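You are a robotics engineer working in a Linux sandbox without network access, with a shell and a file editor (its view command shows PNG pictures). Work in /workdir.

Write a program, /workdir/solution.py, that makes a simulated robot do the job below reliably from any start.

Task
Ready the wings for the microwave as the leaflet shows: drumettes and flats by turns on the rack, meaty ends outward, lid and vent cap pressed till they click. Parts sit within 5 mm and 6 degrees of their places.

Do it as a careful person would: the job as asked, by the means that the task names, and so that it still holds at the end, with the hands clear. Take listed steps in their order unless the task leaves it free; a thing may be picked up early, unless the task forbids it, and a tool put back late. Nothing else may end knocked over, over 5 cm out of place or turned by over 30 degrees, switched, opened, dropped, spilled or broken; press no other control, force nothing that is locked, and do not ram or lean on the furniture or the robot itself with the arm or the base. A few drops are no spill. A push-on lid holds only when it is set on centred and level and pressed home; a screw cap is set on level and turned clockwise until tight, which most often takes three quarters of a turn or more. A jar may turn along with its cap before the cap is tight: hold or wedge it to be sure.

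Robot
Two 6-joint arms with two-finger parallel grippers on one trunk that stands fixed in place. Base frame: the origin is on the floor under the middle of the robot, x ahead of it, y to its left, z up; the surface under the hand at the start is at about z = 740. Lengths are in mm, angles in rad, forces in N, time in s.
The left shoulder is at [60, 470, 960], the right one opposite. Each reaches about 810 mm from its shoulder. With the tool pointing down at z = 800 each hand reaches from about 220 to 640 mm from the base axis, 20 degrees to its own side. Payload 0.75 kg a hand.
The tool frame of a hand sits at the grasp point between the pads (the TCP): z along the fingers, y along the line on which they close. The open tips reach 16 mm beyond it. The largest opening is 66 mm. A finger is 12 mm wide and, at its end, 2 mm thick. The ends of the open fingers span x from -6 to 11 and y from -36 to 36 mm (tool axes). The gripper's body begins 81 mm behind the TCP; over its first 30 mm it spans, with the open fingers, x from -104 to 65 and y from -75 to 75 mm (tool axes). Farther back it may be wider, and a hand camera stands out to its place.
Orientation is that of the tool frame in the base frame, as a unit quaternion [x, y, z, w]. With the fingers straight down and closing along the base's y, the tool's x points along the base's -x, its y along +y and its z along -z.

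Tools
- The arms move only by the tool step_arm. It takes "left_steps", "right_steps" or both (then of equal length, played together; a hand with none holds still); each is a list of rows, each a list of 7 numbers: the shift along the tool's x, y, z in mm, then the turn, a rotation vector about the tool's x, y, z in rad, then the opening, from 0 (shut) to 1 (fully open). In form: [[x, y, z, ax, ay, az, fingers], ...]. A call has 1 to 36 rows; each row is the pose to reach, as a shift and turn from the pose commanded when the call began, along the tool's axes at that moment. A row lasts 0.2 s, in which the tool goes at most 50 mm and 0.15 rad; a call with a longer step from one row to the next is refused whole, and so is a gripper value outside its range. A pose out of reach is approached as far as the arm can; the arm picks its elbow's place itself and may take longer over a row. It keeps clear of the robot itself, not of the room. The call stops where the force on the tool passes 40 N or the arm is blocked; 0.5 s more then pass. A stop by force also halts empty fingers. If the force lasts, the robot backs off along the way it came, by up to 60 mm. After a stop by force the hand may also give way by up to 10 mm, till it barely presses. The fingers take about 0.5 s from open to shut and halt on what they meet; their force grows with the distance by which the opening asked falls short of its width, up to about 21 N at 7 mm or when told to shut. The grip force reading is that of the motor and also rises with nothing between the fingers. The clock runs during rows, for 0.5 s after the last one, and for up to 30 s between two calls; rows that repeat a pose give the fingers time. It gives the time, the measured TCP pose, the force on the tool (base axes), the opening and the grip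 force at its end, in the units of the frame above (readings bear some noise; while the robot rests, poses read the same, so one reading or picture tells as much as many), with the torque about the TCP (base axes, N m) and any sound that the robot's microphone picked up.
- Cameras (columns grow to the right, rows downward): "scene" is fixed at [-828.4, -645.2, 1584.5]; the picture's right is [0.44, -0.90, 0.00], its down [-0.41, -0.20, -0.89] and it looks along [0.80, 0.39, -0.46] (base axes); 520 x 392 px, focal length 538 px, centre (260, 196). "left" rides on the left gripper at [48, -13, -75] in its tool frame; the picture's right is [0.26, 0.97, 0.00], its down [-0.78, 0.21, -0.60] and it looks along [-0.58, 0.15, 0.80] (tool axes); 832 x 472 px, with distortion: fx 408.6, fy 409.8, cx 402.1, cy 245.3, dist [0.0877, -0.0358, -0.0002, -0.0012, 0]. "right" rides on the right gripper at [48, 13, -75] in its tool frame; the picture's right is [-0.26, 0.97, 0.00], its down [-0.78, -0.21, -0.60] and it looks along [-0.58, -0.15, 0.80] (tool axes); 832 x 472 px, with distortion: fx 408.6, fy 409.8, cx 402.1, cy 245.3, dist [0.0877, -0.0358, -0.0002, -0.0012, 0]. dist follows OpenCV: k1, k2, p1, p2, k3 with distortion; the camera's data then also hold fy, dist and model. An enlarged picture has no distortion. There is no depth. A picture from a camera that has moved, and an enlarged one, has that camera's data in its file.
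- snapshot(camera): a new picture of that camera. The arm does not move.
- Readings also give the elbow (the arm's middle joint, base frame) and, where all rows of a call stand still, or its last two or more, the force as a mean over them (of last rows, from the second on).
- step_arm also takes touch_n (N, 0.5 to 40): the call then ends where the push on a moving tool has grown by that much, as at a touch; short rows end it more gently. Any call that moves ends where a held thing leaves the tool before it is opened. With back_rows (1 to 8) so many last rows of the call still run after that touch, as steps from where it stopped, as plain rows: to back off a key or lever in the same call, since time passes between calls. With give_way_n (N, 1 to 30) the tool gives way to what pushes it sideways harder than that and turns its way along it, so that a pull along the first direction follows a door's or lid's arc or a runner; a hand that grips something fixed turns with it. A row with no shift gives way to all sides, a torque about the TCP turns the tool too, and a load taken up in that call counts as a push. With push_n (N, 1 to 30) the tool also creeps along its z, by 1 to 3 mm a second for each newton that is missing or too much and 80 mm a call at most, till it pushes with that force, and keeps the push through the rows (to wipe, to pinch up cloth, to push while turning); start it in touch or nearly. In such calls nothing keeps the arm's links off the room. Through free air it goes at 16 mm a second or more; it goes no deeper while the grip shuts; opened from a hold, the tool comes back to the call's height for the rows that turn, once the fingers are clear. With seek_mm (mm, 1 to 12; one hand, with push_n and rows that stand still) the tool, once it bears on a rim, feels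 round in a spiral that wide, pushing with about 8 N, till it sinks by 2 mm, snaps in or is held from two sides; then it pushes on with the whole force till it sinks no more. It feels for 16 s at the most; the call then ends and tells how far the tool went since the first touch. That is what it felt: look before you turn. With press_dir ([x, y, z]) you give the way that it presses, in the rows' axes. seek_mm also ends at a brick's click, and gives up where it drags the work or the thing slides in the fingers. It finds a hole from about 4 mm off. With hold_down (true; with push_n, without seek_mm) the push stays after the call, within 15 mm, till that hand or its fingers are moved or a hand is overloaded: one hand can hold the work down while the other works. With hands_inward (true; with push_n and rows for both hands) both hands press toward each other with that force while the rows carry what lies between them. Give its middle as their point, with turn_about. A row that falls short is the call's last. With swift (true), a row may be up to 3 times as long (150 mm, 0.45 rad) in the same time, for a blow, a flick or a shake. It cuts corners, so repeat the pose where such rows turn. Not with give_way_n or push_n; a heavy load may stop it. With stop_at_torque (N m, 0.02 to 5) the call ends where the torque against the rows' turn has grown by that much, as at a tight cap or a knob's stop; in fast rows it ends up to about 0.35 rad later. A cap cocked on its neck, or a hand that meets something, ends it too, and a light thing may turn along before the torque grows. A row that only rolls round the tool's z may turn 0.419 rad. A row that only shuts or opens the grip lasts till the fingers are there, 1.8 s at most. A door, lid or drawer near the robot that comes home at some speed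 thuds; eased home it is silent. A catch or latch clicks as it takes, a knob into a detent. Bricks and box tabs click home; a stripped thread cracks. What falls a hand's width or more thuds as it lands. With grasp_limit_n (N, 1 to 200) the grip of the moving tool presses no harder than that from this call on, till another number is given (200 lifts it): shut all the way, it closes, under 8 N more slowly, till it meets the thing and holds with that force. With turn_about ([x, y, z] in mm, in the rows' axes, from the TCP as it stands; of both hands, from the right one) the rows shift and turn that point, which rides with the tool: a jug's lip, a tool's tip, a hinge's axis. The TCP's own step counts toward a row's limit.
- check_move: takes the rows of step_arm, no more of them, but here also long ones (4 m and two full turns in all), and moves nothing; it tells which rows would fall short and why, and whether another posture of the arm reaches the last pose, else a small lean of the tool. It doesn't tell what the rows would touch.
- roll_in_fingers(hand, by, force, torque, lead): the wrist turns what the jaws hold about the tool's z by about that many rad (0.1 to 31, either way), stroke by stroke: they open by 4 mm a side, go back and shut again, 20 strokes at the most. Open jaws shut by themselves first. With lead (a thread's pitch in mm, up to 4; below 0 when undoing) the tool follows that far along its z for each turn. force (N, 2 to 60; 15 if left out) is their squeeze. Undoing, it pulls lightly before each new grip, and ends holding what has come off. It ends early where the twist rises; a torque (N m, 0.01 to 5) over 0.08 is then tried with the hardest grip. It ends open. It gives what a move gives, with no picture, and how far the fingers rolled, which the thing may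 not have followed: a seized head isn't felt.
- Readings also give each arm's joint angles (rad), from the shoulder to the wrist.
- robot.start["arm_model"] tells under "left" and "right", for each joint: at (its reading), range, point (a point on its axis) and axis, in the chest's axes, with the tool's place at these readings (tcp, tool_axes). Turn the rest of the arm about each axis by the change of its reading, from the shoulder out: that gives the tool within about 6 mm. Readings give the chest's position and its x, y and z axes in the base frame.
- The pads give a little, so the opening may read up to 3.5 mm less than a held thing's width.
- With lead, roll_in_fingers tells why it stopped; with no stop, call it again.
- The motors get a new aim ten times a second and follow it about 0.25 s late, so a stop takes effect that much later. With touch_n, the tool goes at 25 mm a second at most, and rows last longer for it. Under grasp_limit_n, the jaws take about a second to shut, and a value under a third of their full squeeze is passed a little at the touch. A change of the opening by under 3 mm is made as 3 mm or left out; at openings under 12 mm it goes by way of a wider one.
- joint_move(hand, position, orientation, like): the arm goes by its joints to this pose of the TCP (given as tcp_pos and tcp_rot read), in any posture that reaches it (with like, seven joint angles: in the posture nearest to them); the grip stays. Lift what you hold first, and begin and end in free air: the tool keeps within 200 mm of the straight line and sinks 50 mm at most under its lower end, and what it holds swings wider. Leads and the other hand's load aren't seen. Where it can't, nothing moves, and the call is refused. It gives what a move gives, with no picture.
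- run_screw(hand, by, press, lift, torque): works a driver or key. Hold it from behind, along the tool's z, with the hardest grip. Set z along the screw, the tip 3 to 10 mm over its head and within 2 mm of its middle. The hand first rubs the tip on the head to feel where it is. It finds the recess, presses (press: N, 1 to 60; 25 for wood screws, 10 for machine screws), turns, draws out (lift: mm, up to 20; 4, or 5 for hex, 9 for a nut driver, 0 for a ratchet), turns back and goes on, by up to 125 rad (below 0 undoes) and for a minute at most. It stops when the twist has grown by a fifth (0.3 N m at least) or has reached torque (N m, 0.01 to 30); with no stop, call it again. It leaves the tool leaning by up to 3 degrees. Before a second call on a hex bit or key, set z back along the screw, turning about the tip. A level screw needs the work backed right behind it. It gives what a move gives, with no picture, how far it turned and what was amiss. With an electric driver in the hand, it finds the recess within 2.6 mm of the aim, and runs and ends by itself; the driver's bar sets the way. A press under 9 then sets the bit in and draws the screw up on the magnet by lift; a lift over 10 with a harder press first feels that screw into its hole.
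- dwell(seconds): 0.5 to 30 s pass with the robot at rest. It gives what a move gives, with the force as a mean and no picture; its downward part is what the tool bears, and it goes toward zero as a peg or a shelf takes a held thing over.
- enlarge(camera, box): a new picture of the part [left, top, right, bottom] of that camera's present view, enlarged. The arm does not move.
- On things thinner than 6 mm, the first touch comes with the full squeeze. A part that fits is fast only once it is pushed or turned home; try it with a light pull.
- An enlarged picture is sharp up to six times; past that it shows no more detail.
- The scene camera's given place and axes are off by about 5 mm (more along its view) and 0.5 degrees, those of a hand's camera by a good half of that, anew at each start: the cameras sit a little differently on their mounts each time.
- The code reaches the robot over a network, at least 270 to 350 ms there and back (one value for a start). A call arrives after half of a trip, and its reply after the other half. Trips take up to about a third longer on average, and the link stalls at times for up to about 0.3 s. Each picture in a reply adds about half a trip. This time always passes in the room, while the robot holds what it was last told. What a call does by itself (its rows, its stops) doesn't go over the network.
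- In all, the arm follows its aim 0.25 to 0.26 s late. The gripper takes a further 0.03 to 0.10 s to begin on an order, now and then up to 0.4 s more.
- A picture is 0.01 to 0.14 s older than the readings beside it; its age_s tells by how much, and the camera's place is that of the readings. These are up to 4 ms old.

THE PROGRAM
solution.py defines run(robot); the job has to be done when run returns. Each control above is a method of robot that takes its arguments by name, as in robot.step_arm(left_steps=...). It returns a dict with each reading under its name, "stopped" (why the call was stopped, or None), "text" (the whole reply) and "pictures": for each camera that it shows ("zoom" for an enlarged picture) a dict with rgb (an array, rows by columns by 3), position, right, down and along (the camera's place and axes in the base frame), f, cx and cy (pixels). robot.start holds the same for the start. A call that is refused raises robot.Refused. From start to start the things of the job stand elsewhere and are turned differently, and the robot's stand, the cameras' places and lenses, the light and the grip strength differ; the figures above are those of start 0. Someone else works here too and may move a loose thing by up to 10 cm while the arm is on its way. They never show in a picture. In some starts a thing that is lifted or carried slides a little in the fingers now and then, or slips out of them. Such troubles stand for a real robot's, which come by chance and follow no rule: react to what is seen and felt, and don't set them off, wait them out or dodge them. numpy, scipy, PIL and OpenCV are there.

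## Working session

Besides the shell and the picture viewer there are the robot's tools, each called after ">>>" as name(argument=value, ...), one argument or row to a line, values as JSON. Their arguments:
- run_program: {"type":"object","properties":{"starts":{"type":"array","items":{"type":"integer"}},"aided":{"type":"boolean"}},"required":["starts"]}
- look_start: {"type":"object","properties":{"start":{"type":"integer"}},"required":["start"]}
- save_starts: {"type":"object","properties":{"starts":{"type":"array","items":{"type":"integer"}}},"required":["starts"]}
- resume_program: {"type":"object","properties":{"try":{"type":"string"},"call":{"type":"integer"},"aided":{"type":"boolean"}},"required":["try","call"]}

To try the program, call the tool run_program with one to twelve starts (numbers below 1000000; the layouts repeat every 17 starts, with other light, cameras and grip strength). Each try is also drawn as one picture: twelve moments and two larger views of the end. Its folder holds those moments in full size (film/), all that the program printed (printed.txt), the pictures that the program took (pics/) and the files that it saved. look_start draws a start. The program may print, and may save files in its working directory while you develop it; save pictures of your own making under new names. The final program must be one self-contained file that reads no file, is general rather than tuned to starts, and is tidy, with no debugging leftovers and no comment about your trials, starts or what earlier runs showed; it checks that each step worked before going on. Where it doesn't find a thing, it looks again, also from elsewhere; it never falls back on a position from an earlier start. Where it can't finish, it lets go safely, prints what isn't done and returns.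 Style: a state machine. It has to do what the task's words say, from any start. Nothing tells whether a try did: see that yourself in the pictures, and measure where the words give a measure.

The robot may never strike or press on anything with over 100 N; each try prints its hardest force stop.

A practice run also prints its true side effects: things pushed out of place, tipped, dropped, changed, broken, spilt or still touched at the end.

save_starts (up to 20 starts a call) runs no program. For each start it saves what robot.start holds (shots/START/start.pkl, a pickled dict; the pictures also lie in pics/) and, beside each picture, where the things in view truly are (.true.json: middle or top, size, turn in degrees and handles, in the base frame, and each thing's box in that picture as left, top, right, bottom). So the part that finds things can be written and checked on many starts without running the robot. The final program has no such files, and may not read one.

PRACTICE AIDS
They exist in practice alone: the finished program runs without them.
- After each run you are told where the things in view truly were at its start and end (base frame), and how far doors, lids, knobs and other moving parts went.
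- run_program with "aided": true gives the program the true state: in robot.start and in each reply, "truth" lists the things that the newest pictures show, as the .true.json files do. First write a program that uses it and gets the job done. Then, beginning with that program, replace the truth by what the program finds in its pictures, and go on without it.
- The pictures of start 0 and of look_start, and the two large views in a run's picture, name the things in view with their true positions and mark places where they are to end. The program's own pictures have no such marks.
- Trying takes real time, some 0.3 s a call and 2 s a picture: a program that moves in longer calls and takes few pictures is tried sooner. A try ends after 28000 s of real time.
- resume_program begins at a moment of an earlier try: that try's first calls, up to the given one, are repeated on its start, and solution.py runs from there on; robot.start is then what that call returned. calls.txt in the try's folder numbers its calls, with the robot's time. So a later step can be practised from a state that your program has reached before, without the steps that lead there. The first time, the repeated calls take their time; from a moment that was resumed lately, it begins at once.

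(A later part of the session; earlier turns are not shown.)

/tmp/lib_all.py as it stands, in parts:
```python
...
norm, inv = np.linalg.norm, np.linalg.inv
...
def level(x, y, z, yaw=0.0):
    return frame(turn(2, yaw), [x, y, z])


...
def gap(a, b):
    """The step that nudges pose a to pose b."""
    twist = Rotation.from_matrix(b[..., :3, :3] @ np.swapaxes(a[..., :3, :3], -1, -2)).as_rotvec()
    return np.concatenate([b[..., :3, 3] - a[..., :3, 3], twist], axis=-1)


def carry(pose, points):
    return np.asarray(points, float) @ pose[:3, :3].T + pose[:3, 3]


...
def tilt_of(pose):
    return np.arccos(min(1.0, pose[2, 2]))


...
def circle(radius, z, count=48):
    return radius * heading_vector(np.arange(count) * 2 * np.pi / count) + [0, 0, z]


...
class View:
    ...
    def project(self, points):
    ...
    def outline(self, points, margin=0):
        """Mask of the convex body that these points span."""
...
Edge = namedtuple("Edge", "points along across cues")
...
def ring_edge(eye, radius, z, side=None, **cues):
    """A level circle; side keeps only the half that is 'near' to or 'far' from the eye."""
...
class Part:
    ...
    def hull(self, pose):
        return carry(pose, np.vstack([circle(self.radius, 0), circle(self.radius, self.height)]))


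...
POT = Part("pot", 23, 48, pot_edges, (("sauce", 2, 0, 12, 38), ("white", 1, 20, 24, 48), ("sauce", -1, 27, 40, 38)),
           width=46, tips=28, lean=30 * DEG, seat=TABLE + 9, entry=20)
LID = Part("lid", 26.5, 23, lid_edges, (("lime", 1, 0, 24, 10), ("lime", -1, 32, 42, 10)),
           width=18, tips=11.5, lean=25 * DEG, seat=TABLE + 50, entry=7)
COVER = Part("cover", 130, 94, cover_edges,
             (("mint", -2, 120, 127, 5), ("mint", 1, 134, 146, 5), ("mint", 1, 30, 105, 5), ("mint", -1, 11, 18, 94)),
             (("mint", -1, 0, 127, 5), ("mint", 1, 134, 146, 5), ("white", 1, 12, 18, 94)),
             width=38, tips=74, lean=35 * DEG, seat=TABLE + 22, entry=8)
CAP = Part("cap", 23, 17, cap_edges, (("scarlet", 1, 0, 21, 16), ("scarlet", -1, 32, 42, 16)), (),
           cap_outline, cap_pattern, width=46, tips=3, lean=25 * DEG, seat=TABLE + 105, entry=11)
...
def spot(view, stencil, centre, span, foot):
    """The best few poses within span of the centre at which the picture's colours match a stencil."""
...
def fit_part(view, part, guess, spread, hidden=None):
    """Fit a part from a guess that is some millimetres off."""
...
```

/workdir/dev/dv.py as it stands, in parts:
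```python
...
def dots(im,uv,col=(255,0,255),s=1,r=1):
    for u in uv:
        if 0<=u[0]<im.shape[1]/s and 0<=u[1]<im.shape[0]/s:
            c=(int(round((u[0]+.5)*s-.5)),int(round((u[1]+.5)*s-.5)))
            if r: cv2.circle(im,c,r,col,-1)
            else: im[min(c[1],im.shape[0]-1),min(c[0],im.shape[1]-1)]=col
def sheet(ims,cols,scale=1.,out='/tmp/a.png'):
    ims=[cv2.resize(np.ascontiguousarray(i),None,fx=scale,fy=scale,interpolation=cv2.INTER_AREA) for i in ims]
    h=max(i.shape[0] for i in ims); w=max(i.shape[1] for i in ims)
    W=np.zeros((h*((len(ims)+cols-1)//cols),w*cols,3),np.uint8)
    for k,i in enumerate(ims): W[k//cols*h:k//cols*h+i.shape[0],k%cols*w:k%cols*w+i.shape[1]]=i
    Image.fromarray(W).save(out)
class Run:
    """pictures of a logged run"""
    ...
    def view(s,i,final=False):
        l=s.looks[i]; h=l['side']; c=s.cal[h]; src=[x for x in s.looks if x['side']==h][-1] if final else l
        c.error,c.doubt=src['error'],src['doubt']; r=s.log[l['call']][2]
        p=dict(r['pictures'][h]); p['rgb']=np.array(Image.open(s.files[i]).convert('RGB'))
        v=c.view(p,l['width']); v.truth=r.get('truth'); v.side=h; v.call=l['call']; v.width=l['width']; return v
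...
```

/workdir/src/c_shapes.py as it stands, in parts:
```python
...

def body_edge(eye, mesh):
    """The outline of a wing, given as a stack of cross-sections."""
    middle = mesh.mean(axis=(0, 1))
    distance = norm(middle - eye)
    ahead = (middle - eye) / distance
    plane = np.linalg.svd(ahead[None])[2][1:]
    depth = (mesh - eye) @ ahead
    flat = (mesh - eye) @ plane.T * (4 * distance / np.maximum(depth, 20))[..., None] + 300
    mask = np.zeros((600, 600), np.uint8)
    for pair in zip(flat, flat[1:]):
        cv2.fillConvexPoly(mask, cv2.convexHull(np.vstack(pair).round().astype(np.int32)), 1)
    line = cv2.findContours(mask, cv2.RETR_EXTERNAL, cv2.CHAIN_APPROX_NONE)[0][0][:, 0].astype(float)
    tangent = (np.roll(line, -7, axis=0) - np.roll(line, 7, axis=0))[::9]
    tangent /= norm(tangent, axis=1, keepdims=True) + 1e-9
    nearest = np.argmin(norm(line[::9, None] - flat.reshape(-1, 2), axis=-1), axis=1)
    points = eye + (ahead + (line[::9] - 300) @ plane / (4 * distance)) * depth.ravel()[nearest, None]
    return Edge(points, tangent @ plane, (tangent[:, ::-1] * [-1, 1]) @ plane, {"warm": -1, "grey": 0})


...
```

View /tmp/a.png

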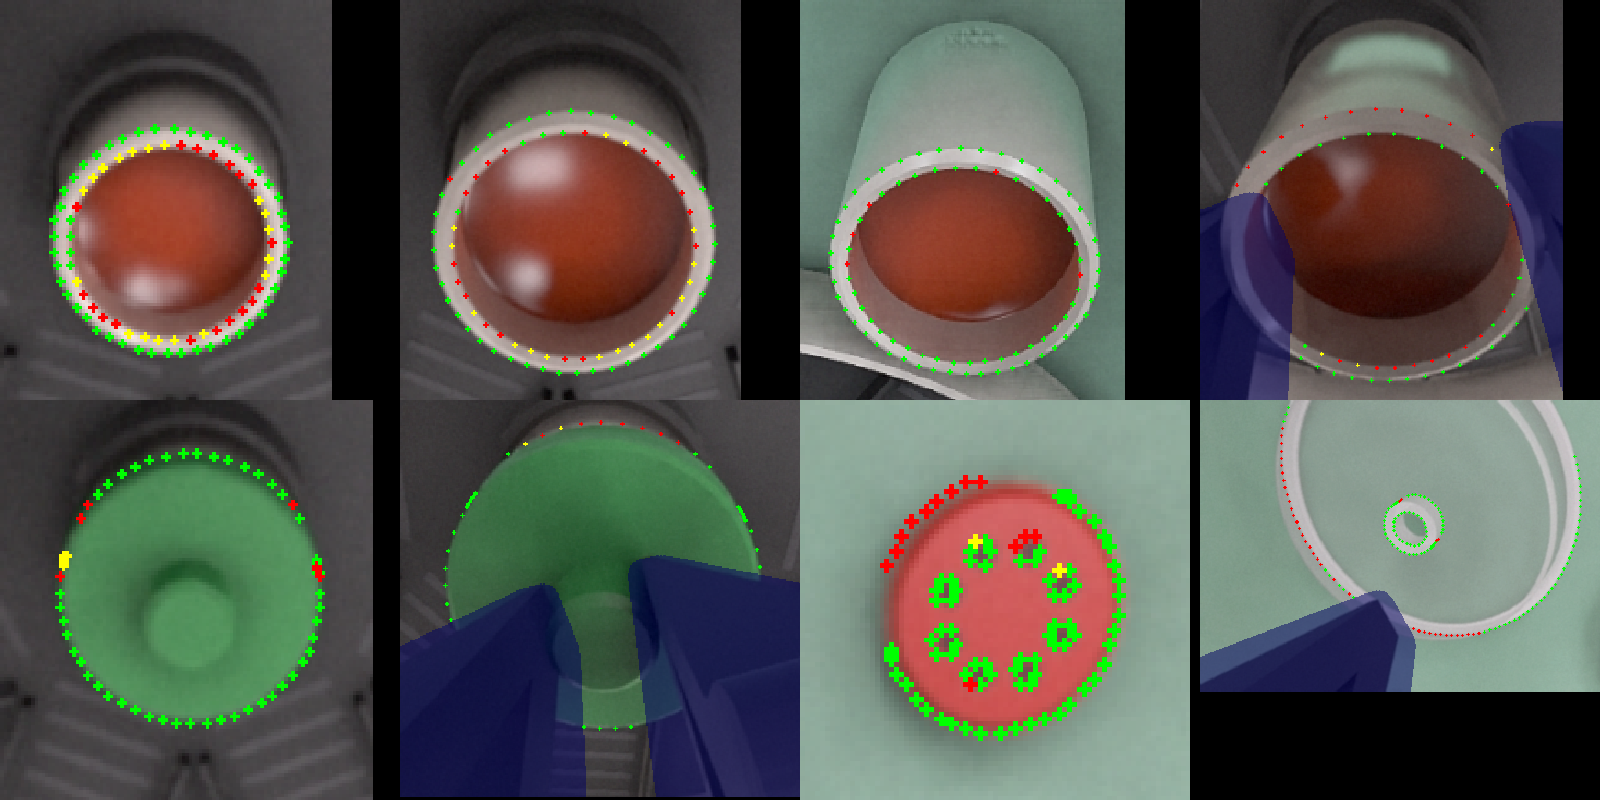

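```bash
cd /workdir; cat > dev/o5.py <<'E'
exec(open('/workdir/dev/dv.py').read())
NAMES={'rack':'crisping rack','pot':'sauce pot','lid':'sauce pot lid','cap':'vent cap','cover':'splash cover'}
part={'lid':LID,'cap':CAP,'cover':COVER,'pot':POT}[sys.argv[1]]
rows=[]
for run in ['013','014','015','016_start7','016_start9','017','018']:
    try: R=Run(run)
    except Exception as e: print(run,e); continue
    for i in range(len(R)):
        l=R.looks[i]; r=R.log[l['call']][2]
        ts=[t for t in (r.get('truth') or []) if t['name']==NAMES[part.name]]
        if not ts: continue
        p=r['pictures'][l['side']]; d=np.array(p['position'])-ts[0]['centre']
        rows.append((run,i,l['side'],norm(d).round(),np.degrees(np.arccos(d[2]/norm(d))).round(),ts[0]['foot_top_z'],ts[0]['size']))
for r in rows:
    if r[3]<float(sys.argv[2]): print(*r)
E
python3 dev/o5.py cap 330; echo; python3 dev/o5.py lid 200 | head -60
```

```text
013 too many values to unpack (expected 2)
014 too many values to unpack (expected 2)
015 12 right 232.0 16.0 [740.0, 757.0] [46.0, 46.0, 17.0]
015 33 right 304.0 39.0 [740.0, 757.0] [46.0, 46.0, 17.0]
015 34 right 243.0 49.0 [740.0, 757.0] [46.0, 46.0, 17.0]
015 35 right 206.0 59.0 [740.0, 757.0] [46.0, 46.0, 17.0]
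015 36 right 206.0 59.0 [740.0, 757.0] [46.0, 46.0, 17.0]
015 37 right 237.0 48.0 [740.0, 757.0] [46.0, 46.0, 17.0]
015 46 right 253.0 30.0 [740.0, 757.0] [46.0, 46.0, 17.0]
015 47 right 186.0 39.0 [740.0, 757.0] [46.0, 46.0, 17.0]
015 48 right 145.0 52.0 [740.0, 757.0] [46.0, 46.0, 17.0]
015 49 right 144.0 51.0 [740.0, 757.0] [46.0, 46.0, 17.0]
015 50 right 180.0 38.0 [740.0, 757.0] [46.0, 46.0, 17.0]
015 61 right 252.0 34.0 [740.0, 757.0] [46.0, 46.0, 17.0]
015 62 right 216.0 46.0 [740.0, 757.0] [46.0, 46.0, 17.0]
015 63 right 216.0 46.0 [740.0, 757.0] [46.0, 46.0, 17.0]
015 64 right 253.0 38.0 [740.0, 757.0] [46.0, 46.0, 17.0]
015 74 right 226.0 18.0 [740.0, 757.0] [46.0, 46.0, 17.0]
015 75 right 151.0 27.0 [740.0, 757.0] [46.0, 46.0, 17.0]
015 76 right 98.0 35.0 [740.0, 757.0] [46.0, 46.0, 17.0]
015 77 right 96.0 36.0 [741.0, 759.0] [46.0, 46.0, 17.0]
015 78 right 96.0 37.0 [794.0, 812.0] [46.0, 46.0, 17.0]
015 79 right 96.0 31.0 [882.0, 903.0] [46.0, 46.0, 17.0]
015 80 right 95.0 32.0 [863.0, 884.0] [46.0, 46.0, 17.0]
015 81 right 95.0 32.0 [846.0, 865.0] [46.0, 46.0, 17.0]
015 82 right 96.0 33.0 [845.0, 864.0] [46.0, 46.0, 17.0]
015 83 right 95.0 33.0 [845.0, 862.0] [46.0, 46.0, 17.0]
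015 84 right 90.0 34.0 [845.0, 862.0] [46.0, 46.0, 17.0]
015 85 right 133.0 24.0 [845.0, 862.0] [46.0, 46.0, 17.0]
015 86 right 218.0 47.0 [845.0, 862.0] [46.0, 46.0, 17.0]
018 167 right 248.0 25.0 [740.0, 757.0] [46.0, 46.0, 17.0]
018 168 right 176.0 34.0 [740.0, 757.0] [46.0, 46.0, 17.0]
018 169 right 135.0 46.0 [740.0, 757.0] [46.0, 46.0, 17.0]
018 194 right 281.0 64.0 [740.0, 757.0] [46.0, 46.0, 17.0]
018 195 right 272.0 67.0 [740.0, 757.0] [46.0, 46.0, 17.0]
018 199 right 295.0 63.0 [740.0, 757.0] [46.0, 46.0, 17.0]
018 200 right 287.0 66.0 [740.0, 757.0] [46.0, 46.0, 17.0]
018 201 right 280.0 67.0 [740.0, 757.0] [46.0, 46.0, 17.0]
018 202 right 277.0 69.0 [740.0, 757.0] [46.0, 46.0, 17.0]
018 204 right 299.0 59.0 [740.0, 757.0] [46.0, 46.0, 17.0]
018 205 right 288.0 69.0 [740.0, 757.0] [46.0, 46.0, 17.0]
018 206 right 294.0 63.0 [740.0, 757.0] [46.0, 46.0, 17.0]
018 207 right 285.0 66.0 [740.0, 757.0] [46.0, 46.0, 17.0]
018 208 right 280.0 69.0 [740.0, 757.0] [46.0, 46.0, 17.0]
018 210 right 297.0 59.0 [740.0, 757.0] [46.0, 46.0, 17.0]
018 211 right 280.0 69.0 [740.0, 757.0] [46.0, 46.0, 17.0]
018 212 right 289.0 63.0 [740.0, 757.0] [46.0, 46.0, 17.0]
018 213 right 279.0 66.0 [740.0, 757.0] [46.0, 46.0, 17.0]
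018 214 right 269.0 69.0 [740.0, 757.0] [46.0, 46.0, 17.0]
018 216 right 287.0 57.0 [740.0, 757.0] [46.0, 46.0, 17.0]
018 217 right 270.0 68.0 [740.0, 757.0] [46.0, 46.0, 17.0]
018 218 right 278.0 62.0 [740.0, 757.0] [46.0, 46.0, 17.0]
018 219 right 268.0 66.0 [740.0, 757.0] [46.0, 46.0, 17.0]
018 221 right 288.0 58.0 [740.0, 757.0] [46.0, 46.0, 17.0]
018 222 right 272.0 68.0 [740.0, 757.0] [46.0, 46.0, 17.0]
018 223 right 281.0 62.0 [740.0, 757.0] [46.0, 46.0, 17.0]
018 224 right 269.0 66.0 [740.0, 757.0] [46.0, 46.0, 17.0]
018 225 right 265.0 68.0 [740.0, 757.0] [46.0, 46.0, 17.0]
018 227 right 288.0 57.0 [740.0, 757.0] [46.0, 46.0, 17.0]
018 228 right 272.0 68.0 [740.0, 757.0] [46.0, 46.0, 17.0]
018 229 right 281.0 62.0 [740.0, 757.0] [46.0, 46.0, 17.0]
018 230 right 273.0 65.0 [740.0, 757.0] [46.0, 46.0, 17.0]
018 231 right 268.0 68.0 [740.0, 757.0] [46.0, 46.0, 17.0]

013 too many values to unpack (expected 2)
014 too many values to unpack (expected 2)
015 35 right 177.0 54.0 [740.0, 763.0] [53.0, 53.0, 23.0]
015 36 right 177.0 54.0 [740.0, 763.0] [53.0, 53.0, 23.0]
015 47 right 156.0 26.0 [740.0, 763.0] [53.0, 53.0, 23.0]
015 48 right 103.0 33.0 [740.0, 763.0] [53.0, 53.0, 23.0]
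015 49 right 103.0 33.0 [740.0, 763.0] [53.0, 53.0, 23.0]
015 50 right 103.0 34.0 [792.0, 815.0] [53.0, 53.0, 23.0]
015 51 right 103.0 31.0 [823.0, 848.0] [53.0, 53.0, 23.0]
015 52 right 104.0 34.0 [798.0, 823.0] [53.0, 53.0, 23.0]
015 53 right 104.0 35.0 [790.0, 816.0] [53.0, 53.0, 23.0]
015 54 right 103.0 35.0 [789.0, 814.0] [53.0, 53.0, 23.0]
015 55 right 103.0 35.0 [789.0, 813.0] [53.0, 53.0, 23.0]
015 56 right 103.0 35.0 [789.0, 813.0] [53.0, 53.0, 23.0]
015 57 right 151.0 22.0 [790.0, 813.0] [53.0, 53.0, 23.0]
015 65 right 171.0 22.0 [790.0, 813.0] [53.0, 53.0, 23.0]
015 66 right 146.0 24.0 [790.0, 813.0] [53.0, 53.0, 23.0]
015 67 right 133.0 26.0 [790.0, 813.0] [53.0, 53.0, 23.0]
015 79 right 181.0 19.0 [790.0, 813.0] [53.0, 53.0, 23.0]
015 80 right 163.0 21.0 [790.0, 813.0] [53.0, 53.0, 23.0]
015 81 right 146.0 23.0 [790.0, 813.0] [53.0, 53.0, 23.0]
015 82 right 144.0 23.0 [790.0, 813.0] [53.0, 53.0, 23.0]
015 83 right 143.0 23.0 [790.0, 813.0] [53.0, 53.0, 23.0]
015 84 right 138.0 23.0 [790.0, 813.0] [53.0, 53.0, 23.0]
015 85 right 183.0 18.0 [790.0, 813.0] [53.0, 53.0, 23.0]
018 168 right 157.0 25.0 [740.0, 763.0] [53.0, 53.0, 23.0]
018 169 right 103.0 29.0 [740.0, 763.0] [53.0, 53.0, 23.0]
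018 170 right 104.0 28.0 [819.0, 842.0] [53.0, 53.0, 23.0]
018 171 right 104.0 28.0 [802.0, 825.0] [53.0, 53.0, 23.0]
018 172 right 104.0 28.0 [788.0, 818.0] [53.0, 53.0, 23.0]
018 173 right 104.0 34.0 [798.0, 823.0] [53.0, 53.0, 23.0]
018 174 right 104.0 36.0 [790.0, 815.0] [53.0, 53.0, 23.0]
018 188 left 154.0 59.0 [790.0, 813.0] [53.0, 53.0, 23.0]
018 189 left 142.0 65.0 [790.0, 813.0] [53.0, 53.0, 23.0]
018 190 left 137.0 69.0 [790.0, 813.0] [53.0, 53.0, 23.0]
018 192 right 176.0 54.0 [790.0, 813.0] [53.0, 53.0, 23.0]
018 193 right 138.0 70.0 [790.0, 813.0] [53.0, 53.0, 23.0]
018 194 right 153.0 63.0 [790.0, 813.0] [53.0, 53.0, 23.0]
018 195 right 145.0 69.0 [790.0, 813.0] [53.0, 53.0, 23.0]
018 197 right 177.0 55.0 [790.0, 813.0] [53.0, 53.0, 23.0]
018 198 right 141.0 69.0 [790.0, 813.0] [53.0, 53.0, 23.0]
018 199 right 160.0 60.0 [790.0, 813.0] [53.0, 53.0, 23.0]
018 200 right 150.0 65.0 [790.0, 813.0] [53.0, 53.0, 23.0]
018 201 right 150.0 68.0 [790.0, 813.0] [53.0, 53.0, 23.0]
018 202 right 146.0 72.0 [790.0, 813.0] [53.0, 53.0, 23.0]
018 204 right 175.0 55.0 [790.0, 813.0] [53.0, 53.0, 23.0]
018 205 right 139.0 70.0 [790.0, 813.0] [53.0, 53.0, 23.0]
018 206 right 156.0 60.0 [790.0, 813.0] [53.0, 53.0, 23.0]
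018 207 right 148.0 66.0 [790.0, 813.0] [53.0, 53.0, 23.0]
018 208 right 142.0 71.0 [790.0, 813.0] [53.0, 53.0, 23.0]
018 210 right 176.0 55.0 [790.0, 813.0] [53.0, 53.0, 23.0]
018 211 right 141.0 71.0 [790.0, 813.0] [53.0, 53.0, 23.0]
018 212 right 156.0 61.0 [790.0, 813.0] [53.0, 53.0, 23.0]
018 213 right 148.0 66.0 [790.0, 813.0] [53.0, 53.0, 23.0]
018 214 right 144.0 72.0 [790.0, 813.0] [53.0, 53.0, 23.0]
018 216 right 177.0 55.0 [790.0, 813.0] [53.0, 53.0, 23.0]
018 217 right 141.0 71.0 [790.0, 813.0] [53.0, 53.0, 23.0]
018 218 right 158.0 62.0 [790.0, 813.0] [53.0, 53.0, 23.0]
018 219 right 151.0 68.0 [790.0, 813.0] [53.0, 53.0, 23.0]
018 221 right 175.0 55.0 [790.0, 813.0] [53.0, 53.0, 23.0]
```

```bash
cd /workdir; cat > dev/o6.py <<'E'
exec(open('/workdir/dev/dv.py').read())
NAMES={'rack':'crisping rack','pot':'sauce pot','lid':'sauce pot lid','cap':'vent cap','cover':'splash cover'}
RS={r:Run(r) for r in('015','018')}
ims=[]
def one(run,i,p,big=400):
    R=RS[run]; R.cal['left'].shift=np.array([2.0,-6.0]) if run=='018' else np.zeros(2)
    v=R.view(i); t=[t for t in v.truth if t['name']==NAMES[p.name]][0]
    pose=level(*t['centre'][:2],t['foot_top_z'][0],np.radians(t['yaw']))
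    g=next(spot(v,p.stencil,pose[:3,3],20,pose[2,3]),pose)
    f=fit_part(v,p,g,[6,6,1.5,.008,.008,.05],v.hidden); print(run,i,f.share,f.count,gap(pose,f.pose)[:3])
    im=(255*(v.rgb/255.)**0.8).astype(np.uint8)
    px=v.project(p.hull(f.pose)); lo=np.maximum(0,px.min(0)-10).astype(int); hi=(px.max(0)+10).astype(int)
    c=im[lo[1]:hi[1],lo[0]:hi[0]]; s=big/max(c.shape[:2]); c=cv2.resize(c,None,fx=s,fy=s,interpolation=cv2.INTER_CUBIC)
    for e in p.edges(carry(inv(f.pose),v.eye)): dots(c,v.project(carry(f.pose,e.points))-lo,(255,255,0),s,1)
    ims.append(c)
for run,i in [('015',48),('015',75),('015',76),('015',80),('018',169),('018',217)]: one(run,i,CAP)
for run,i in [('015',47),('015',48),('015',52),('015',82),('018',188),('018',192)]: one(run,i,LID)
sheet(ims,4,1)
E
python3 dev/o6.py
```

```text
015 48 0.10810810810810811 4 [-0.6   0.18  1.58]
015 75 0.7767857142857143 87 [-9.67 -4.45 -2.81]
015 76 0.6339285714285714 71 [-9.93 -4.28 -2.  ]
015 80 0.39080459770114945 34 [-6.63 -3.84 -1.38]
018 169 0.8 20 [-0.35 -7.01 -0.75]
018 217 0.0 0 [0. 0. 0.]Traceback (most recent call last):
  File "/workdir/dev/o6.py", line 16, in <module>
    for run,i in [('015',48),('015',75),('015',76),('015',80),('018',169),('018',217)]: one(run,i,CAP)
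                                                                                        ~~~^^^^^^^^^^^
  File "/workdir/dev/o6.py", line 13, in one
    c=im[lo[1]:hi[1],lo[0]:hi[0]]; s=big/max(c.shape[:2]); c=cv2.resize(c,None,fx=s,fy=s,interpolation=cv2.INTER_CUBIC)
                                     ~~~^~~~~~~~~~~~~~~~~
ZeroDivisionError: division by zero
```

View /tmp/a.png

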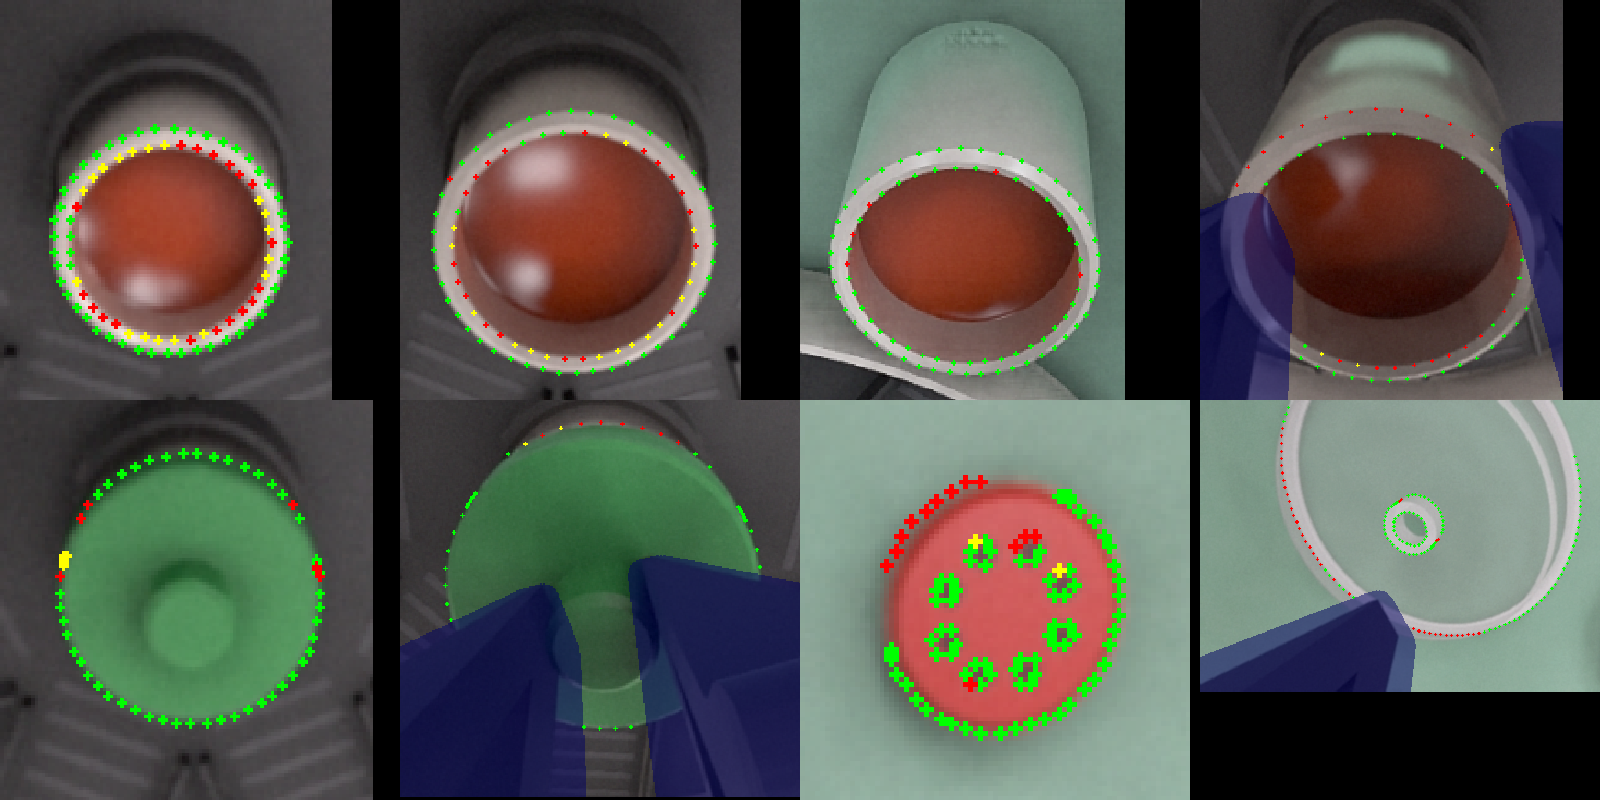

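```bash
cd /workdir; sed -i "s/\[('015',48),('015',75),('015',76),('015',80),('018',169),('018',217)\]/[('015',47),('015',75),('015',76),('015',80),('018',168),('015',86)]/" dev/o6.py; python3 dev/o6.py
```

```text
015 47 0.7857142857142857 88 [-10.08  -5.35  -2.75]
015 75 0.7767857142857143 87 [-9.67 -4.45 -2.81]
015 76 0.6339285714285714 71 [-9.93 -4.28 -2.  ]
015 80 0.39080459770114945 34 [-6.63 -3.84 -1.38]
018 168 0.7410714285714286 83 [ 0.31 -6.96 -2.54]
015 86 0.6428571428571429 72 [-5.26 -2.41 -3.49]
015 47 0.9130434782608695 63 [-8.92 -4.27 -1.43]
015 48 0.8 40 [-8.68 -4.42 -2.02]
015 52 0.8181818181818182 36 [-7.73 -4.69  0.49]
015 82 0.5846153846153846 38 [-7.4  -4.25  0.33]
018 188 0.5319148936170213 25 [ 3.52 -6.39 -0.08]
018 192 0.5915492957746479 42 [ 2.64 -5.27  1.78]
```

View /tmp/a.png

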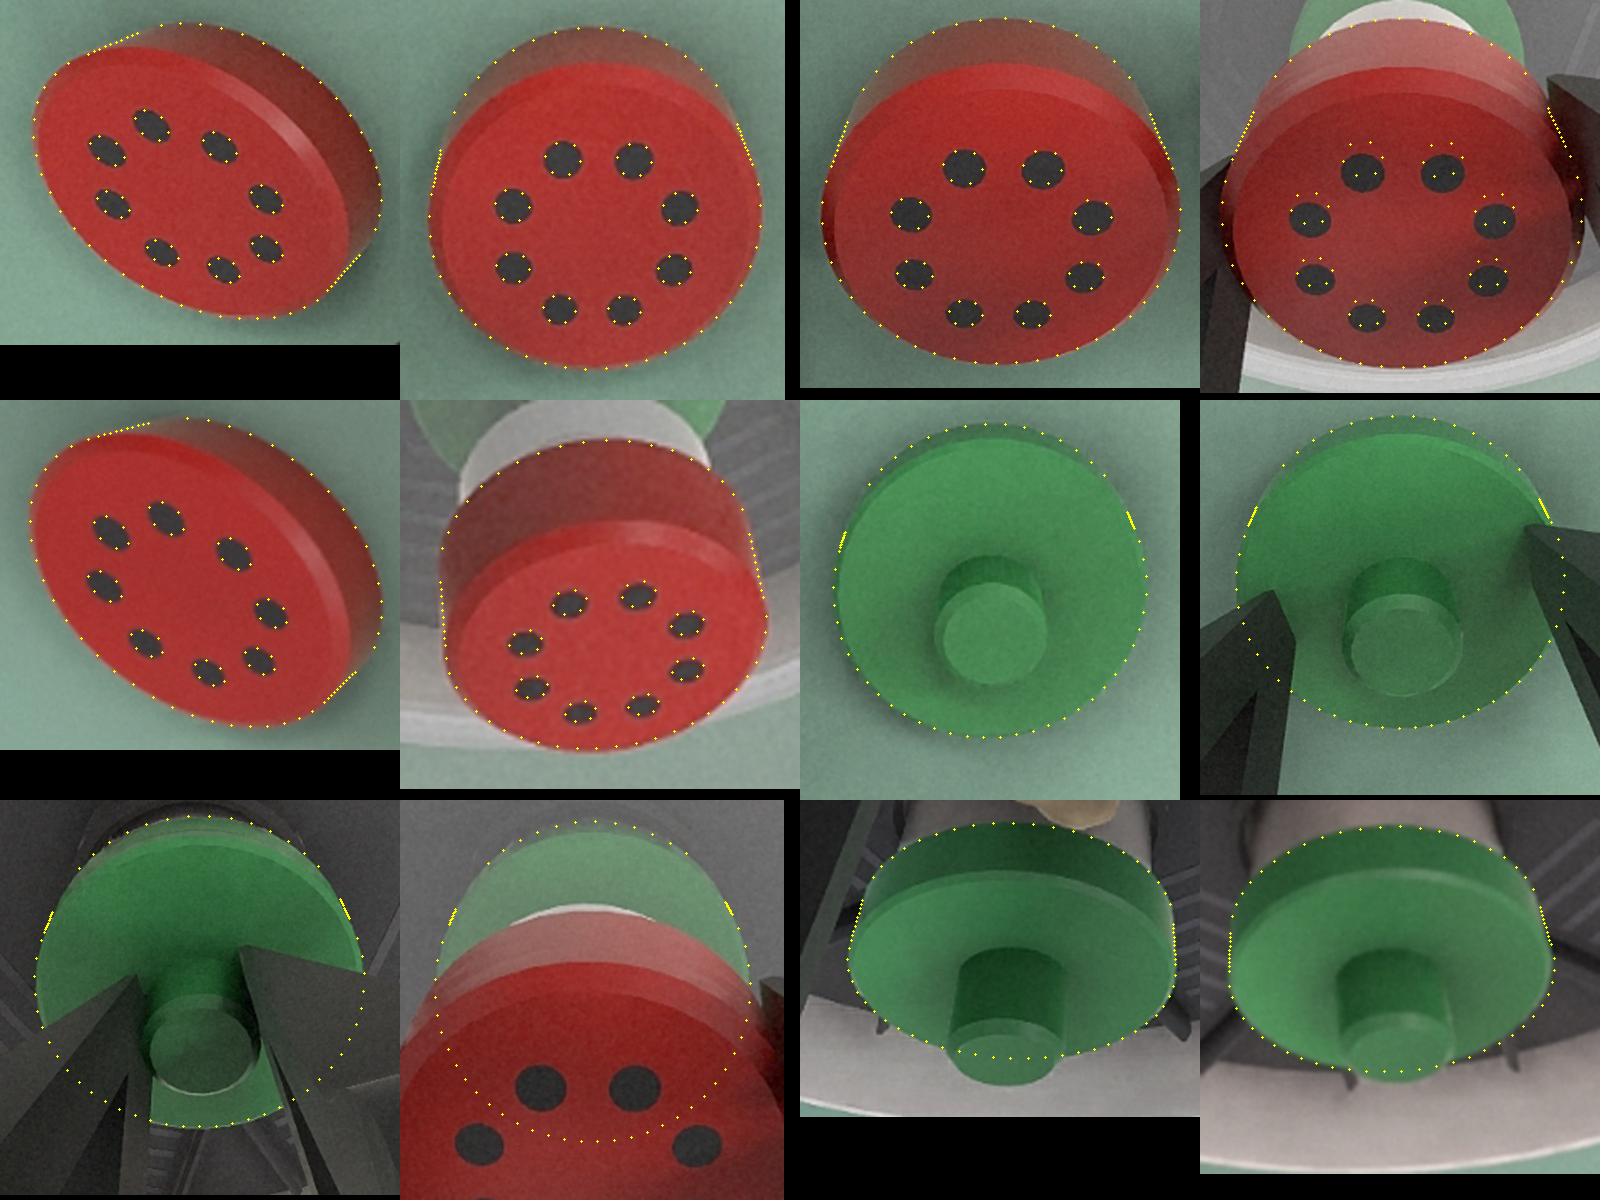

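```bash
cd /workdir; cat > dev/o7.py <<'E'
exec(open('/workdir/dev/dv.py').read())
NAMES={'rack':'crisping rack','pot':'sauce pot','lid':'sauce pot lid','cap':'vent cap','cover':'splash cover'}
RS={r:Run(r) for r in('015','018')}
def prep(run,i,p):
    R=RS[run]; R.cal['left'].shift=np.array([0,0] if i<37 else [3.4,-6.3] if i<183 else [2.0,-6.0]) if run=='018' else np.zeros(2)
    v=R.view(i); t=[t for t in v.truth if t['name']==NAMES[p.name]][0]
    pose=level(*t['centre'][:2],t['centre'][2]-p.height/2 if t['tilt'] else t['foot_top_z'][0],np.radians(t['yaw']))
    g=next(spot(v,p.stencil,pose[:3,3],20,pose[2,3]),pose)
    return v,pose,g,t['tilt'],(run,i)
def test(p,data,name):
    print(name)
    for v,pose,g,tilt,k in data:
        s=.1 if tilt>1 else .008
        f=fit_part(v,p,g,[6,6,4,s,s,.05],v.hidden); print('  ',k,'%.2f'%f.share,f.count,gap(pose,f.pose)[:3].round(1),'tilt %.1f/%d'%(np.degrees(tilt_of(f.pose)),tilt),'d %.0f'%norm(v.eye-pose[:3,3]))
caps=[prep(r,i,CAP) for r,i in [('015',12),('015',47),('015',75),('015',76),('015',80),('015',82),('018',20),('018',167),('018',168),('015',85),('015',86)]]
lids=[prep(r,i,LID) for r,i in [('015',47),('015',48),('015',52),('015',57),('018',167),('018',168),('018',169),('018',170),('018',171),('018',172),('018',175),('018',176),('018',188),('018',192)]]
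pots=[prep(r,i,POT) for r,i in [('018',25),('018',51),('018',52),('018',53),('018',56),('018',57),('018',151),('018',153),('018',155),('018',170),('018',127)]]
def holes(r,h):
    out = np.tile(circle(1, 0, 6), (8, 1)); return Edge(np.repeat(circle(r, 17, 8), 6, axis=0) + h * out, np.cross([0, 0, 1], out), out, {"red": 1})
for R,r in ((23,12.3),(22.8,12.2)):
    CAP.outline=lambda e:[ring_edge(e,R,15,red=-1)]; CAP.edges=lambda e:CAP.outline(e)+[holes(r,2.3)]; test(CAP,caps,('cap',R,r))
for R,z in ((26.5,8),(26.3,8)):
    LID.edges=lambda e:[ring_edge(e,R,z,green=-1)]; test(LID,lids,('lid',R,z))
for c in (dict(grey=1),dict(grey=1,red=-1)):
    POT.edges=lambda e:[ring_edge(e,23,48,grey=-1),ring_edge(e,20,48,**c)]; test(POT,pots,('pot',c))
E
python3 dev/o7.py
```

```text
('cap', 23, 12.3)
   ('015', 12) 0.00 0 [0. 0. 0.] tilt 0.0/0 d 240
   ('015', 47) 0.60 56 [-10.2  -5.2  -2.6] tilt 0.3/0 d 191
   ('015', 75) 0.84 79 [-9.7 -4.4 -2.8] tilt 0.2/0 d 161
   ('015', 76) 0.67 63 [-9.9 -4.3 -2.1] tilt 0.2/0 d 108
   ('015', 80) 0.30 23 [-7.7 -4.2 -2.5] tilt 3.3/4 d 105
   ('015', 82) 0.22 17 [-7.8 -4.1 -2.2] tilt 6.5/2 d 105
   ('018', 20) 0.89 84 [ 0.2 -5.2 -4.9] tilt 0.1/0 d 449
   ('018', 167) 0.72 68 [-0.2 -7.3 -4.1] tilt 0.1/0 d 252
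   ('018', 168) 0.60 56 [ 0.  -6.6 -2.1] tilt 0.3/0 d 180
   ('015', 85) 0.86 81 [-7.4 -3.7 -2.2] tilt 0.3/0 d 144
   ('015', 86) 0.15 14 [-15.3 -11.5   1.1] tilt 0.1/0 d 226
('cap', 22.8, 12.2)
   ('015', 12) 0.00 0 [0. 0. 0.] tilt 0.0/0 d 240
   ('015', 47) 0.61 57 [-10.9  -4.4  -1.4] tilt 0.2/0 d 191
   ('015', 75) 0.81 75 [-10.3  -4.4  -1.7] tilt 0.2/0 d 161
   ('015', 76) 0.68 63 [-10.3  -4.3  -1.4] tilt 0.2/0 d 108
   ('015', 80) 0.29 22 [-8.9 -5.3 -1. ] tilt 5.6/4 d 105
   ('015', 82) 0.57 43 [-7.8 -4.6 -1.1] tilt 2.7/2 d 105
   ('018', 20) 0.90 84 [-0.2 -5.4 -2. ] tilt 0.0/0 d 449
   ('018', 167) 0.68 63 [-0.7 -6.4 -2.1] tilt 0.1/0 d 252
   ('018', 168) 0.48 45 [-0.6 -6.  -1.1] tilt 0.3/0 d 180
   ('015', 85) 0.86 80 [-7.8 -3.9 -1.1] tilt 0.3/0 d 144
   ('015', 86) 0.09 8 [-16.  -11.3   1.6] tilt 0.0/0 d 226
('lid', 26.5, 8)
   ('015', 47) 0.83 44 [-9.1 -4.3 -0.3] tilt 0.2/0 d 169
   ('015', 48) 0.92 33 [-8.8 -4.4 -0.9] tilt 0.2/0 d 116
   ('015', 52) 0.73 22 [-7.5 -4.9 -0.8] tilt 7.2/2 d 116
   ('015', 57) 0.79 34 [-7.8 -5.   2.7] tilt 0.1/0 d 164
   ('018', 167) 0.92 49 [-0.2 -6.1  0.4] tilt 0.1/0 d 233
   ('018', 168) 0.96 51 [-0.1 -5.9  0.2] tilt 0.2/0 d 164
   ('018', 169) 0.93 27 [-0.2 -5.9  0.5] tilt 0.2/0 d 112
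   ('018', 170) 0.52 16 [ 2.5 -6.7 -0.6] tilt 0.1/1 d 110
   ('018', 171) 0.39 12 [ 2.1 -6.9 -0.2] tilt 0.0/0 d 110
   ('018', 172) 0.68 21 [ 2.9 -7.7  0.2] tilt 3.6/5 d 110
   ('018', 175) 0.79 42 [-0.  -9.7 11.2] tilt 0.4/0 d 307
   ('018', 176) 0.68 36 [ 4.1 -9.5  7.3] tilt 0.1/0 d 309
   ('018', 188) 0.08 3 [ 1.  -4.  -1.5] tilt 0.1/0 d 155
   ('018', 192) 0.09 5 [-6.   0.4  6.4] tilt 0.1/0 d 176
('lid', 26.3, 8)
   ('015', 47) 0.88 46 [-9.7 -4.5  1. ] tilt 0.2/0 d 169
   ('015', 48) 0.94 33 [-9.2 -4.4 -0.2] tilt 0.2/0 d 116
   ('015', 52) 0.68 19 [-7.9 -5.2 -0. ] tilt 7.1/2 d 116
   ('015', 57) 0.81 35 [-8.1 -5.3  3.7] tilt 0.1/0 d 164
   ('018', 167) 0.92 48 [-0.6 -6.1  2.1] tilt 0.1/0 d 233
   ('018', 168) 0.92 48 [-0.5 -6.   1.3] tilt 0.1/0 d 164
   ('018', 169) 0.90 26 [-0.5 -6.   1.2] tilt 0.2/0 d 112
   ('018', 170) 0.40 12 [ 2.2 -6.9 -0.2] tilt 0.1/1 d 110
   ('018', 171) 0.37 11 [ 1.9 -7.1  0.2] tilt 0.2/0 d 110
   ('018', 172) 0.65 20 [ 2.2 -7.3  1.3] tilt 1.5/5 d 110
   ('018', 175) 0.62 32 [ -0.8 -10.3  13.4] tilt 0.3/0 d 307
   ('018', 176) 0.65 34 [  4.  -11.3  10.8] tilt 0.3/0 d 309
   ('018', 188) 0.08 3 [-0.1 -3.3  0.5] tilt 0.1/0 d 155
   ('018', 192) 0.13 7 [-4.7 -0.3  5.3] tilt 0.2/0 d 176
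('pot', {'grey': 1})
   ('018', 25) 0.94 81 [ 1.4 -1.5 -1.2] tilt 0.1/0 d 469
   ('018', 51) 0.90 77 [ 4.4 -6.3 -0.7] tilt 0.1/0 d 171
   ('018', 52) 0.85 47 [ 5.2 -5.8 -0.3] tilt 0.2/0 d 121
   ('018', 53) 0.73 40 [ 5.6 -6.5 -0.4] tilt 0.2/0 d 121
   ('018', 56) 0.59 51 [ 4.1 -7.1  2.4] tilt 0.0/0 d 318
   ('018', 57) 0.56 48 [ 4.8 -7.4  3.1] tilt 0.0/0 d 320
   ('018', 151) 0.66 57 [ 5.  -7.1  0.2] tilt 0.1/0 d 186
   ('018', 153) 0.66 38 [ 5.  -6.4 -0.7] tilt 0.3/1 d 127
   ('018', 155) 0.71 41 [ 4.2 -6.5 -0.1] tilt 0.3/1 d 127
   ('018', 170) 0.11 7 [-0.1 -3.9  4. ] tilt 0.1/0 d 177
   ('018', 127) 0.87 75 [ 5.  -6.9  0.7] tilt 0.0/0 d 469
('pot', {'grey': 1, 'red': -1})
   ('018', 25) 0.86 74 [ 1.3 -1.5 -1.2] tilt 0.1/0 d 469
   ('018', 51) 0.86 74 [ 4.4 -6.4 -0.7] tilt 0.2/0 d 171
   ('018', 52) 0.76 42 [ 5.3 -5.9 -0.4] tilt 0.2/0 d 121
   ('018', 53) 0.71 39 [ 5.7 -6.6 -0.5] tilt 0.2/0 d 121
   ('018', 56) 0.53 46 [ 3.9 -7.3  2.9] tilt 0.1/0 d 318
   ('018', 57) 0.56 48 [ 4.8 -7.5  3.3] tilt 0.0/0 d 320
   ('018', 151) 0.56 48 [ 5.  -7.1  0.3] tilt 0.0/0 d 186
   ('018', 153) 0.57 33 [ 4.9 -5.8 -1.2] tilt 0.1/1 d 127
   ('018', 155) 0.83 48 [ 4.  -6.7 -0.3] tilt 0.2/1 d 127
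   ('018', 170) 0.06 4 [ 1.5 -3.3  0.4] tilt 0.0/0 d 177
   ('018', 127) 0.85 73 [ 5.6 -7.2 -0.2] tilt 0.0/0 d 469
```

```bash
cd /workdir; python3 - <<'E'
import re
s=open('src/c_shapes.py').read()
old=s[s.index('def body_edge'):]
new='''def glossy_edge(eye, radius, top, **cues):
    """The outline of a short cylinder whose wall, seen at a glancing angle, only mirrors what is around it."""
    edge = ring_edge(eye, radius, top, **cues)
    edge.points[(edge.across * (eye - edge.points)).sum(axis=1) > 0.45 * norm(eye - edge.points, axis=1), 2] = 0
    return edge


'''
s=s.replace('def body_edge',new+'def body_edge')
open('src/c_shapes.py','w').write(s)
E
cat > dev/o8.py <<'E'
s=open('/workdir/dev/o7.py').read(); exec(s[:s.index('for R,r in')])
def score(p,data):
    out=[]
    for v,pose,g,tilt,k in data:
        if tilt>1 or k==('015',12): continue
        f=fit_part(v,p,g,[6,6,0.4,.008,.008,.05],v.hidden); out.append((f.share,(f.pose-pose)[2,3]))
    return np.array(out)
def holes(r,h,z):
    out = np.tile(circle(1, 0, 6), (8, 1)); return Edge(np.repeat(circle(r, z, 8), 6, axis=0) + h * out, np.cross([0, 0, 1], out), out, {"red": 1})
res=[]
for R,z,r,zh in itertools.product((22.7,23),(13,14,15),(12.1,12.3),(16,17)):
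    CAP.outline=lambda e:[glossy_edge(e,R,z,red=-1)]; CAP.edges=lambda e:CAP.outline(e)+[holes(r,2.3,zh)]; o=score(CAP,caps); res.append((o[:,0].mean().round(3),o[:,1].mean().round(2),R,z,r,zh,o[:,0].round(2)))
for r in sorted(res,key=lambda r:-r[0])[:8]: print(*r)
res=[]
for R,z in itertools.product((26.3,26.5,26.7),(7,8,9)):
    LID.edges=lambda e:[glossy_edge(e,R,z,green=-1)]; o=score(LID,lids); res.append((o[:,0].mean().round(3),o[:,1].mean().round(2),R,z,o[:,0].round(2)))
for r in sorted(res,key=lambda r:-r[0])[:8]: print(*r)
E
python3 dev/o8.py
```

```text
0.718 -0.01 22.7 14 12.1 17 [0.73 0.81 0.6  0.87 0.66 0.71 0.77 0.59]
0.712 0.08 22.7 14 12.1 16 [0.63 0.8  0.61 0.88 0.67 0.67 0.85 0.59]
0.711 -0.19 23 13 12.1 16 [0.76 0.72 0.65 0.8  0.69 0.71 0.83 0.53]
0.702 -0.38 22.7 15 12.1 17 [0.73 0.71 0.69 0.9  0.68 0.57 0.84 0.49]
0.69 -0.39 23 14 12.1 16 [0.67 0.79 0.79 0.66 0.55 0.65 0.86 0.55]
0.685 0.22 22.7 13 12.1 16 [0.65 0.75 0.72 0.84 0.62 0.63 0.76 0.51]
0.679 0.06 22.7 14 12.3 16 [0.61 0.71 0.58 0.87 0.66 0.62 0.74 0.63]
0.672 -0.23 23 13 12.3 16 [0.64 0.73 0.61 0.81 0.64 0.65 0.78 0.52]
0.653 0.06 26.5 8 [0.92 0.92 0.47 0.92 0.94 0.93 0.45 0.45 0.38 0.45 0.66 0.34]
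0.652 0.06 26.3 9 [0.88 0.77 0.56 0.87 0.92 0.93 0.47 0.5  0.38 0.37 0.68 0.5 ]
0.641 -0.11 26.5 9 [0.87 0.36 0.67 0.92 0.94 0.97 0.43 0.39 0.43 0.47 0.68 0.55]
0.638 0.03 26.7 7 [0.91 0.94 0.42 0.85 0.94 0.9  0.48 0.52 0.43 0.47 0.37 0.42]
0.61 -0.05 26.7 8 [0.77 0.42 0.72 0.91 0.92 0.93 0.32 0.39 0.42 0.47 0.66 0.4 ]
0.602 0.22 26.3 8 [0.85 0.94 0.49 0.79 0.85 0.79 0.47 0.4  0.37 0.4  0.54 0.35]
0.586 0.2 26.5 7 [0.87 0.94 0.49 0.81 0.92 0.55 0.45 0.35 0.42 0.42 0.39 0.42]
0.557 -0.06 26.7 9 [0.45 0.29 0.91 0.79 0.57 0.79 0.3  0.37 0.43 0.49 0.71 0.58]
```

```bash
cd /workdir; cat > dev/o8.py <<'E'
s=open('/workdir/dev/o7.py').read(); exec(s[:s.index('for R,r in')])
for d in caps+lids+pots:
    v=d[0]; r,g,b=np.moveaxis(cv2.GaussianBlur(v.rgb.astype(np.float32),(0,0),0.8),-1,0)
    v.cues['lg']=(g-(r+b)/2)*.6; v.cues['lr']=(r-g)*.5; v.cues['lum']=(r+g+b)/6
    t=r+g+b+36; v.cues['hg']=(g-(r+b)/2)*11/np.sqrt(t); v.cues['hr']=(r-g)*11/np.sqrt(t)
def score(p,data,sz=0.4):
    out=[]
    for v,pose,g,tilt,k in data:
        if tilt>1 or k in(('015',12),('018',170)) and p is not LID: continue
        f=fit_part(v,p,g,[6,6,sz,.008,.008,.05],v.hidden); out.append((f.share,(f.pose-pose)[2,3]))
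    return np.array(out)
def holes(r,h,z,c):
    out = np.tile(circle(1, 0, 6), (8, 1)); return Edge(np.repeat(circle(r, z, 8), 6, axis=0) + h * out, np.cross([0, 0, 1], out), out, {c: 1})
for c in('red','hr','lr'):
  res=[]
  for R,z,r,zh in itertools.product((22.7,23),(14,15),(12.1,),(17,)):
    CAP.outline=lambda e:[glossy_edge(e,R,z,**{c:-1})]; CAP.edges=lambda e:CAP.outline(e)+[holes(r,2.3,zh,c)]; o=score(CAP,caps); res.append((o[:,0].mean().round(3),c,R,z,r,zh,o[:,0].round(2),score(CAP,caps,4)[:,1].round(1)))
  for r in sorted(res,key=lambda r:-r[0])[:2]: print(*r)
for c in('green','hg','lg'):
  res=[]
  for R,z in itertools.product((26.3,26.5,26.7),(8,9)):
    LID.edges=lambda e:[glossy_edge(e,R,z,**{c:-1})]; o=score(LID,lids); res.append((o[:,0].mean().round(3),c,R,z,o[:,0].round(2),score(LID,lids,4)[:,1].round(1)))
  for r in sorted(res,key=lambda r:-r[0])[:2]: print(*r)
for c in('grey','lum'):
  res=[]
  for R,r in itertools.product((23,23.2),(19.7,20,20.3)):
    POT.edges=lambda e:[ring_edge(e,R,48,**{c:-1}),ring_edge(e,r,48,**{c:1})]; o=score(POT,pots); res.append((o[:,0].mean().round(3),c,R,r,o[:,0].round(2),score(POT,pots,4)[:,1].round(1)))
  for r in sorted(res,key=lambda r:-r[0])[:2]: print(*r)
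E
python3 dev/o8.py
```

```text
0.718 red 22.7 14 12.1 17 [0.73 0.81 0.6  0.87 0.66 0.71 0.77 0.59] [ 0.  -0.4 -0.2  0.2 -0.3  0.4  0.1  0.6]
0.702 red 22.7 15 12.1 17 [0.73 0.71 0.69 0.9  0.68 0.57 0.84 0.49] [-1.3 -1.2 -1.  -0.6 -1.2 -0.6 -0.6 -2.2]
0.804 hr 22.7 15 12.1 17 [0.83 0.85 0.72 0.9  0.78 0.71 0.9  0.73] [-0.8 -0.9 -1.  -0.3 -0.7 -0.4 -0.4 -1. ]
0.782 hr 22.7 14 12.1 17 [0.83 0.88 0.61 0.89 0.8  0.76 0.73 0.75] [-0.  -0.5 -0.   0.6  0.1  0.6  0.4  0.2]
0.82 lr 22.7 15 12.1 17 [0.83 0.88 0.6  0.9  0.9  0.85 0.71 0.88] [-0.4 -0.6 -0.8  0.4 -0.2 -0.  -0.2 -0. ]
0.793 lr 22.7 14 12.1 17 [0.69 0.84 0.61 0.98 0.94 0.69 0.73 0.87] [0.7 0.1 0.1 0.9 0.4 1.1 0.7 0.7]
0.653 green 26.5 8 [0.92 0.92 0.47 0.92 0.94 0.93 0.45 0.45 0.38 0.45 0.66 0.34] [-0.3 -0.9  2.7  0.4  0.2  0.5 -0.6 -0.2 11.2  7.3  2.1  3.2]
0.652 green 26.3 9 [0.88 0.77 0.56 0.87 0.92 0.93 0.47 0.5  0.38 0.37 0.68 0.5 ] [ 0.  -1.2  2.7  1.2  0.3  0.2  1.3 -0.3 12.5  7.6  0.5  2. ]
0.692 hg 26.3 9 [0.98 0.86 0.51 0.98 0.94 0.86 0.33 0.47 0.52 0.48 0.76 0.62] [-0.2 -1.   1.7  0.8  0.2  0.4 -1.1 -2.4  9.5  9.1  0.6  1.4]
0.672 hg 26.5 9 [0.89 0.51 0.72 0.94 0.94 0.93 0.43 0.35 0.51 0.45 0.71 0.66] [-1.3 -1.7  0.7 -0.9 -0.8 -0.4 -1.7 -0.1  8.6  4.9  0.1  0.8]
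0.71 lg 26.5 9 [0.83 0.75 0.88 0.96 0.89 0.93 0.23 0.3  0.62 0.66 0.74 0.72] [-1.4 -1.4 -0.3 -1.3 -0.9 -0.2 -0.3 -1.4  2.5  2.6  0.1  0.5]
0.698 lg 26.3 9 [0.98 0.97 0.86 0.98 0.94 0.86 0.2  0.2  0.5  0.42 0.73 0.73] [-0.3 -0.7  0.7  0.3  0.2  0.6  0.3  2.6  5.3  5.7  0.6  1.2]
0.843 grey 23.2 20 [0.92 0.94 0.85 0.71 0.81 0.79 0.91 0.73 0.86 0.91] [-2.6 -1.2 -0.5 -0.6 -2.   0.3 -1.  -1.2 -0.6 -1.2]
0.826 grey 23 19.7 [0.95 0.85 0.87 0.56 0.72 0.68 0.95 0.83 0.89 0.95] [ 0.5 -0.1  0.3  0.2  1.2  1.7  0.3 -0.5  0.2  1.6]
0.869 lum 23 19.7 [0.99 0.88 0.78 0.65 0.92 0.88 0.95 0.81 0.84 0.99] [ 0.5 -0.1  0.3  0.4  0.7  0.9  0.2 -0.5  0.3  1.2]
0.864 lum 23.2 20 [0.94 0.9  0.91 0.76 0.72 0.91 0.85 0.81 0.89 0.95] [-2.8 -1.2 -0.4 -0.5 -1.8 -1.2 -1.2 -1.2 -0.6 -1.8]
```

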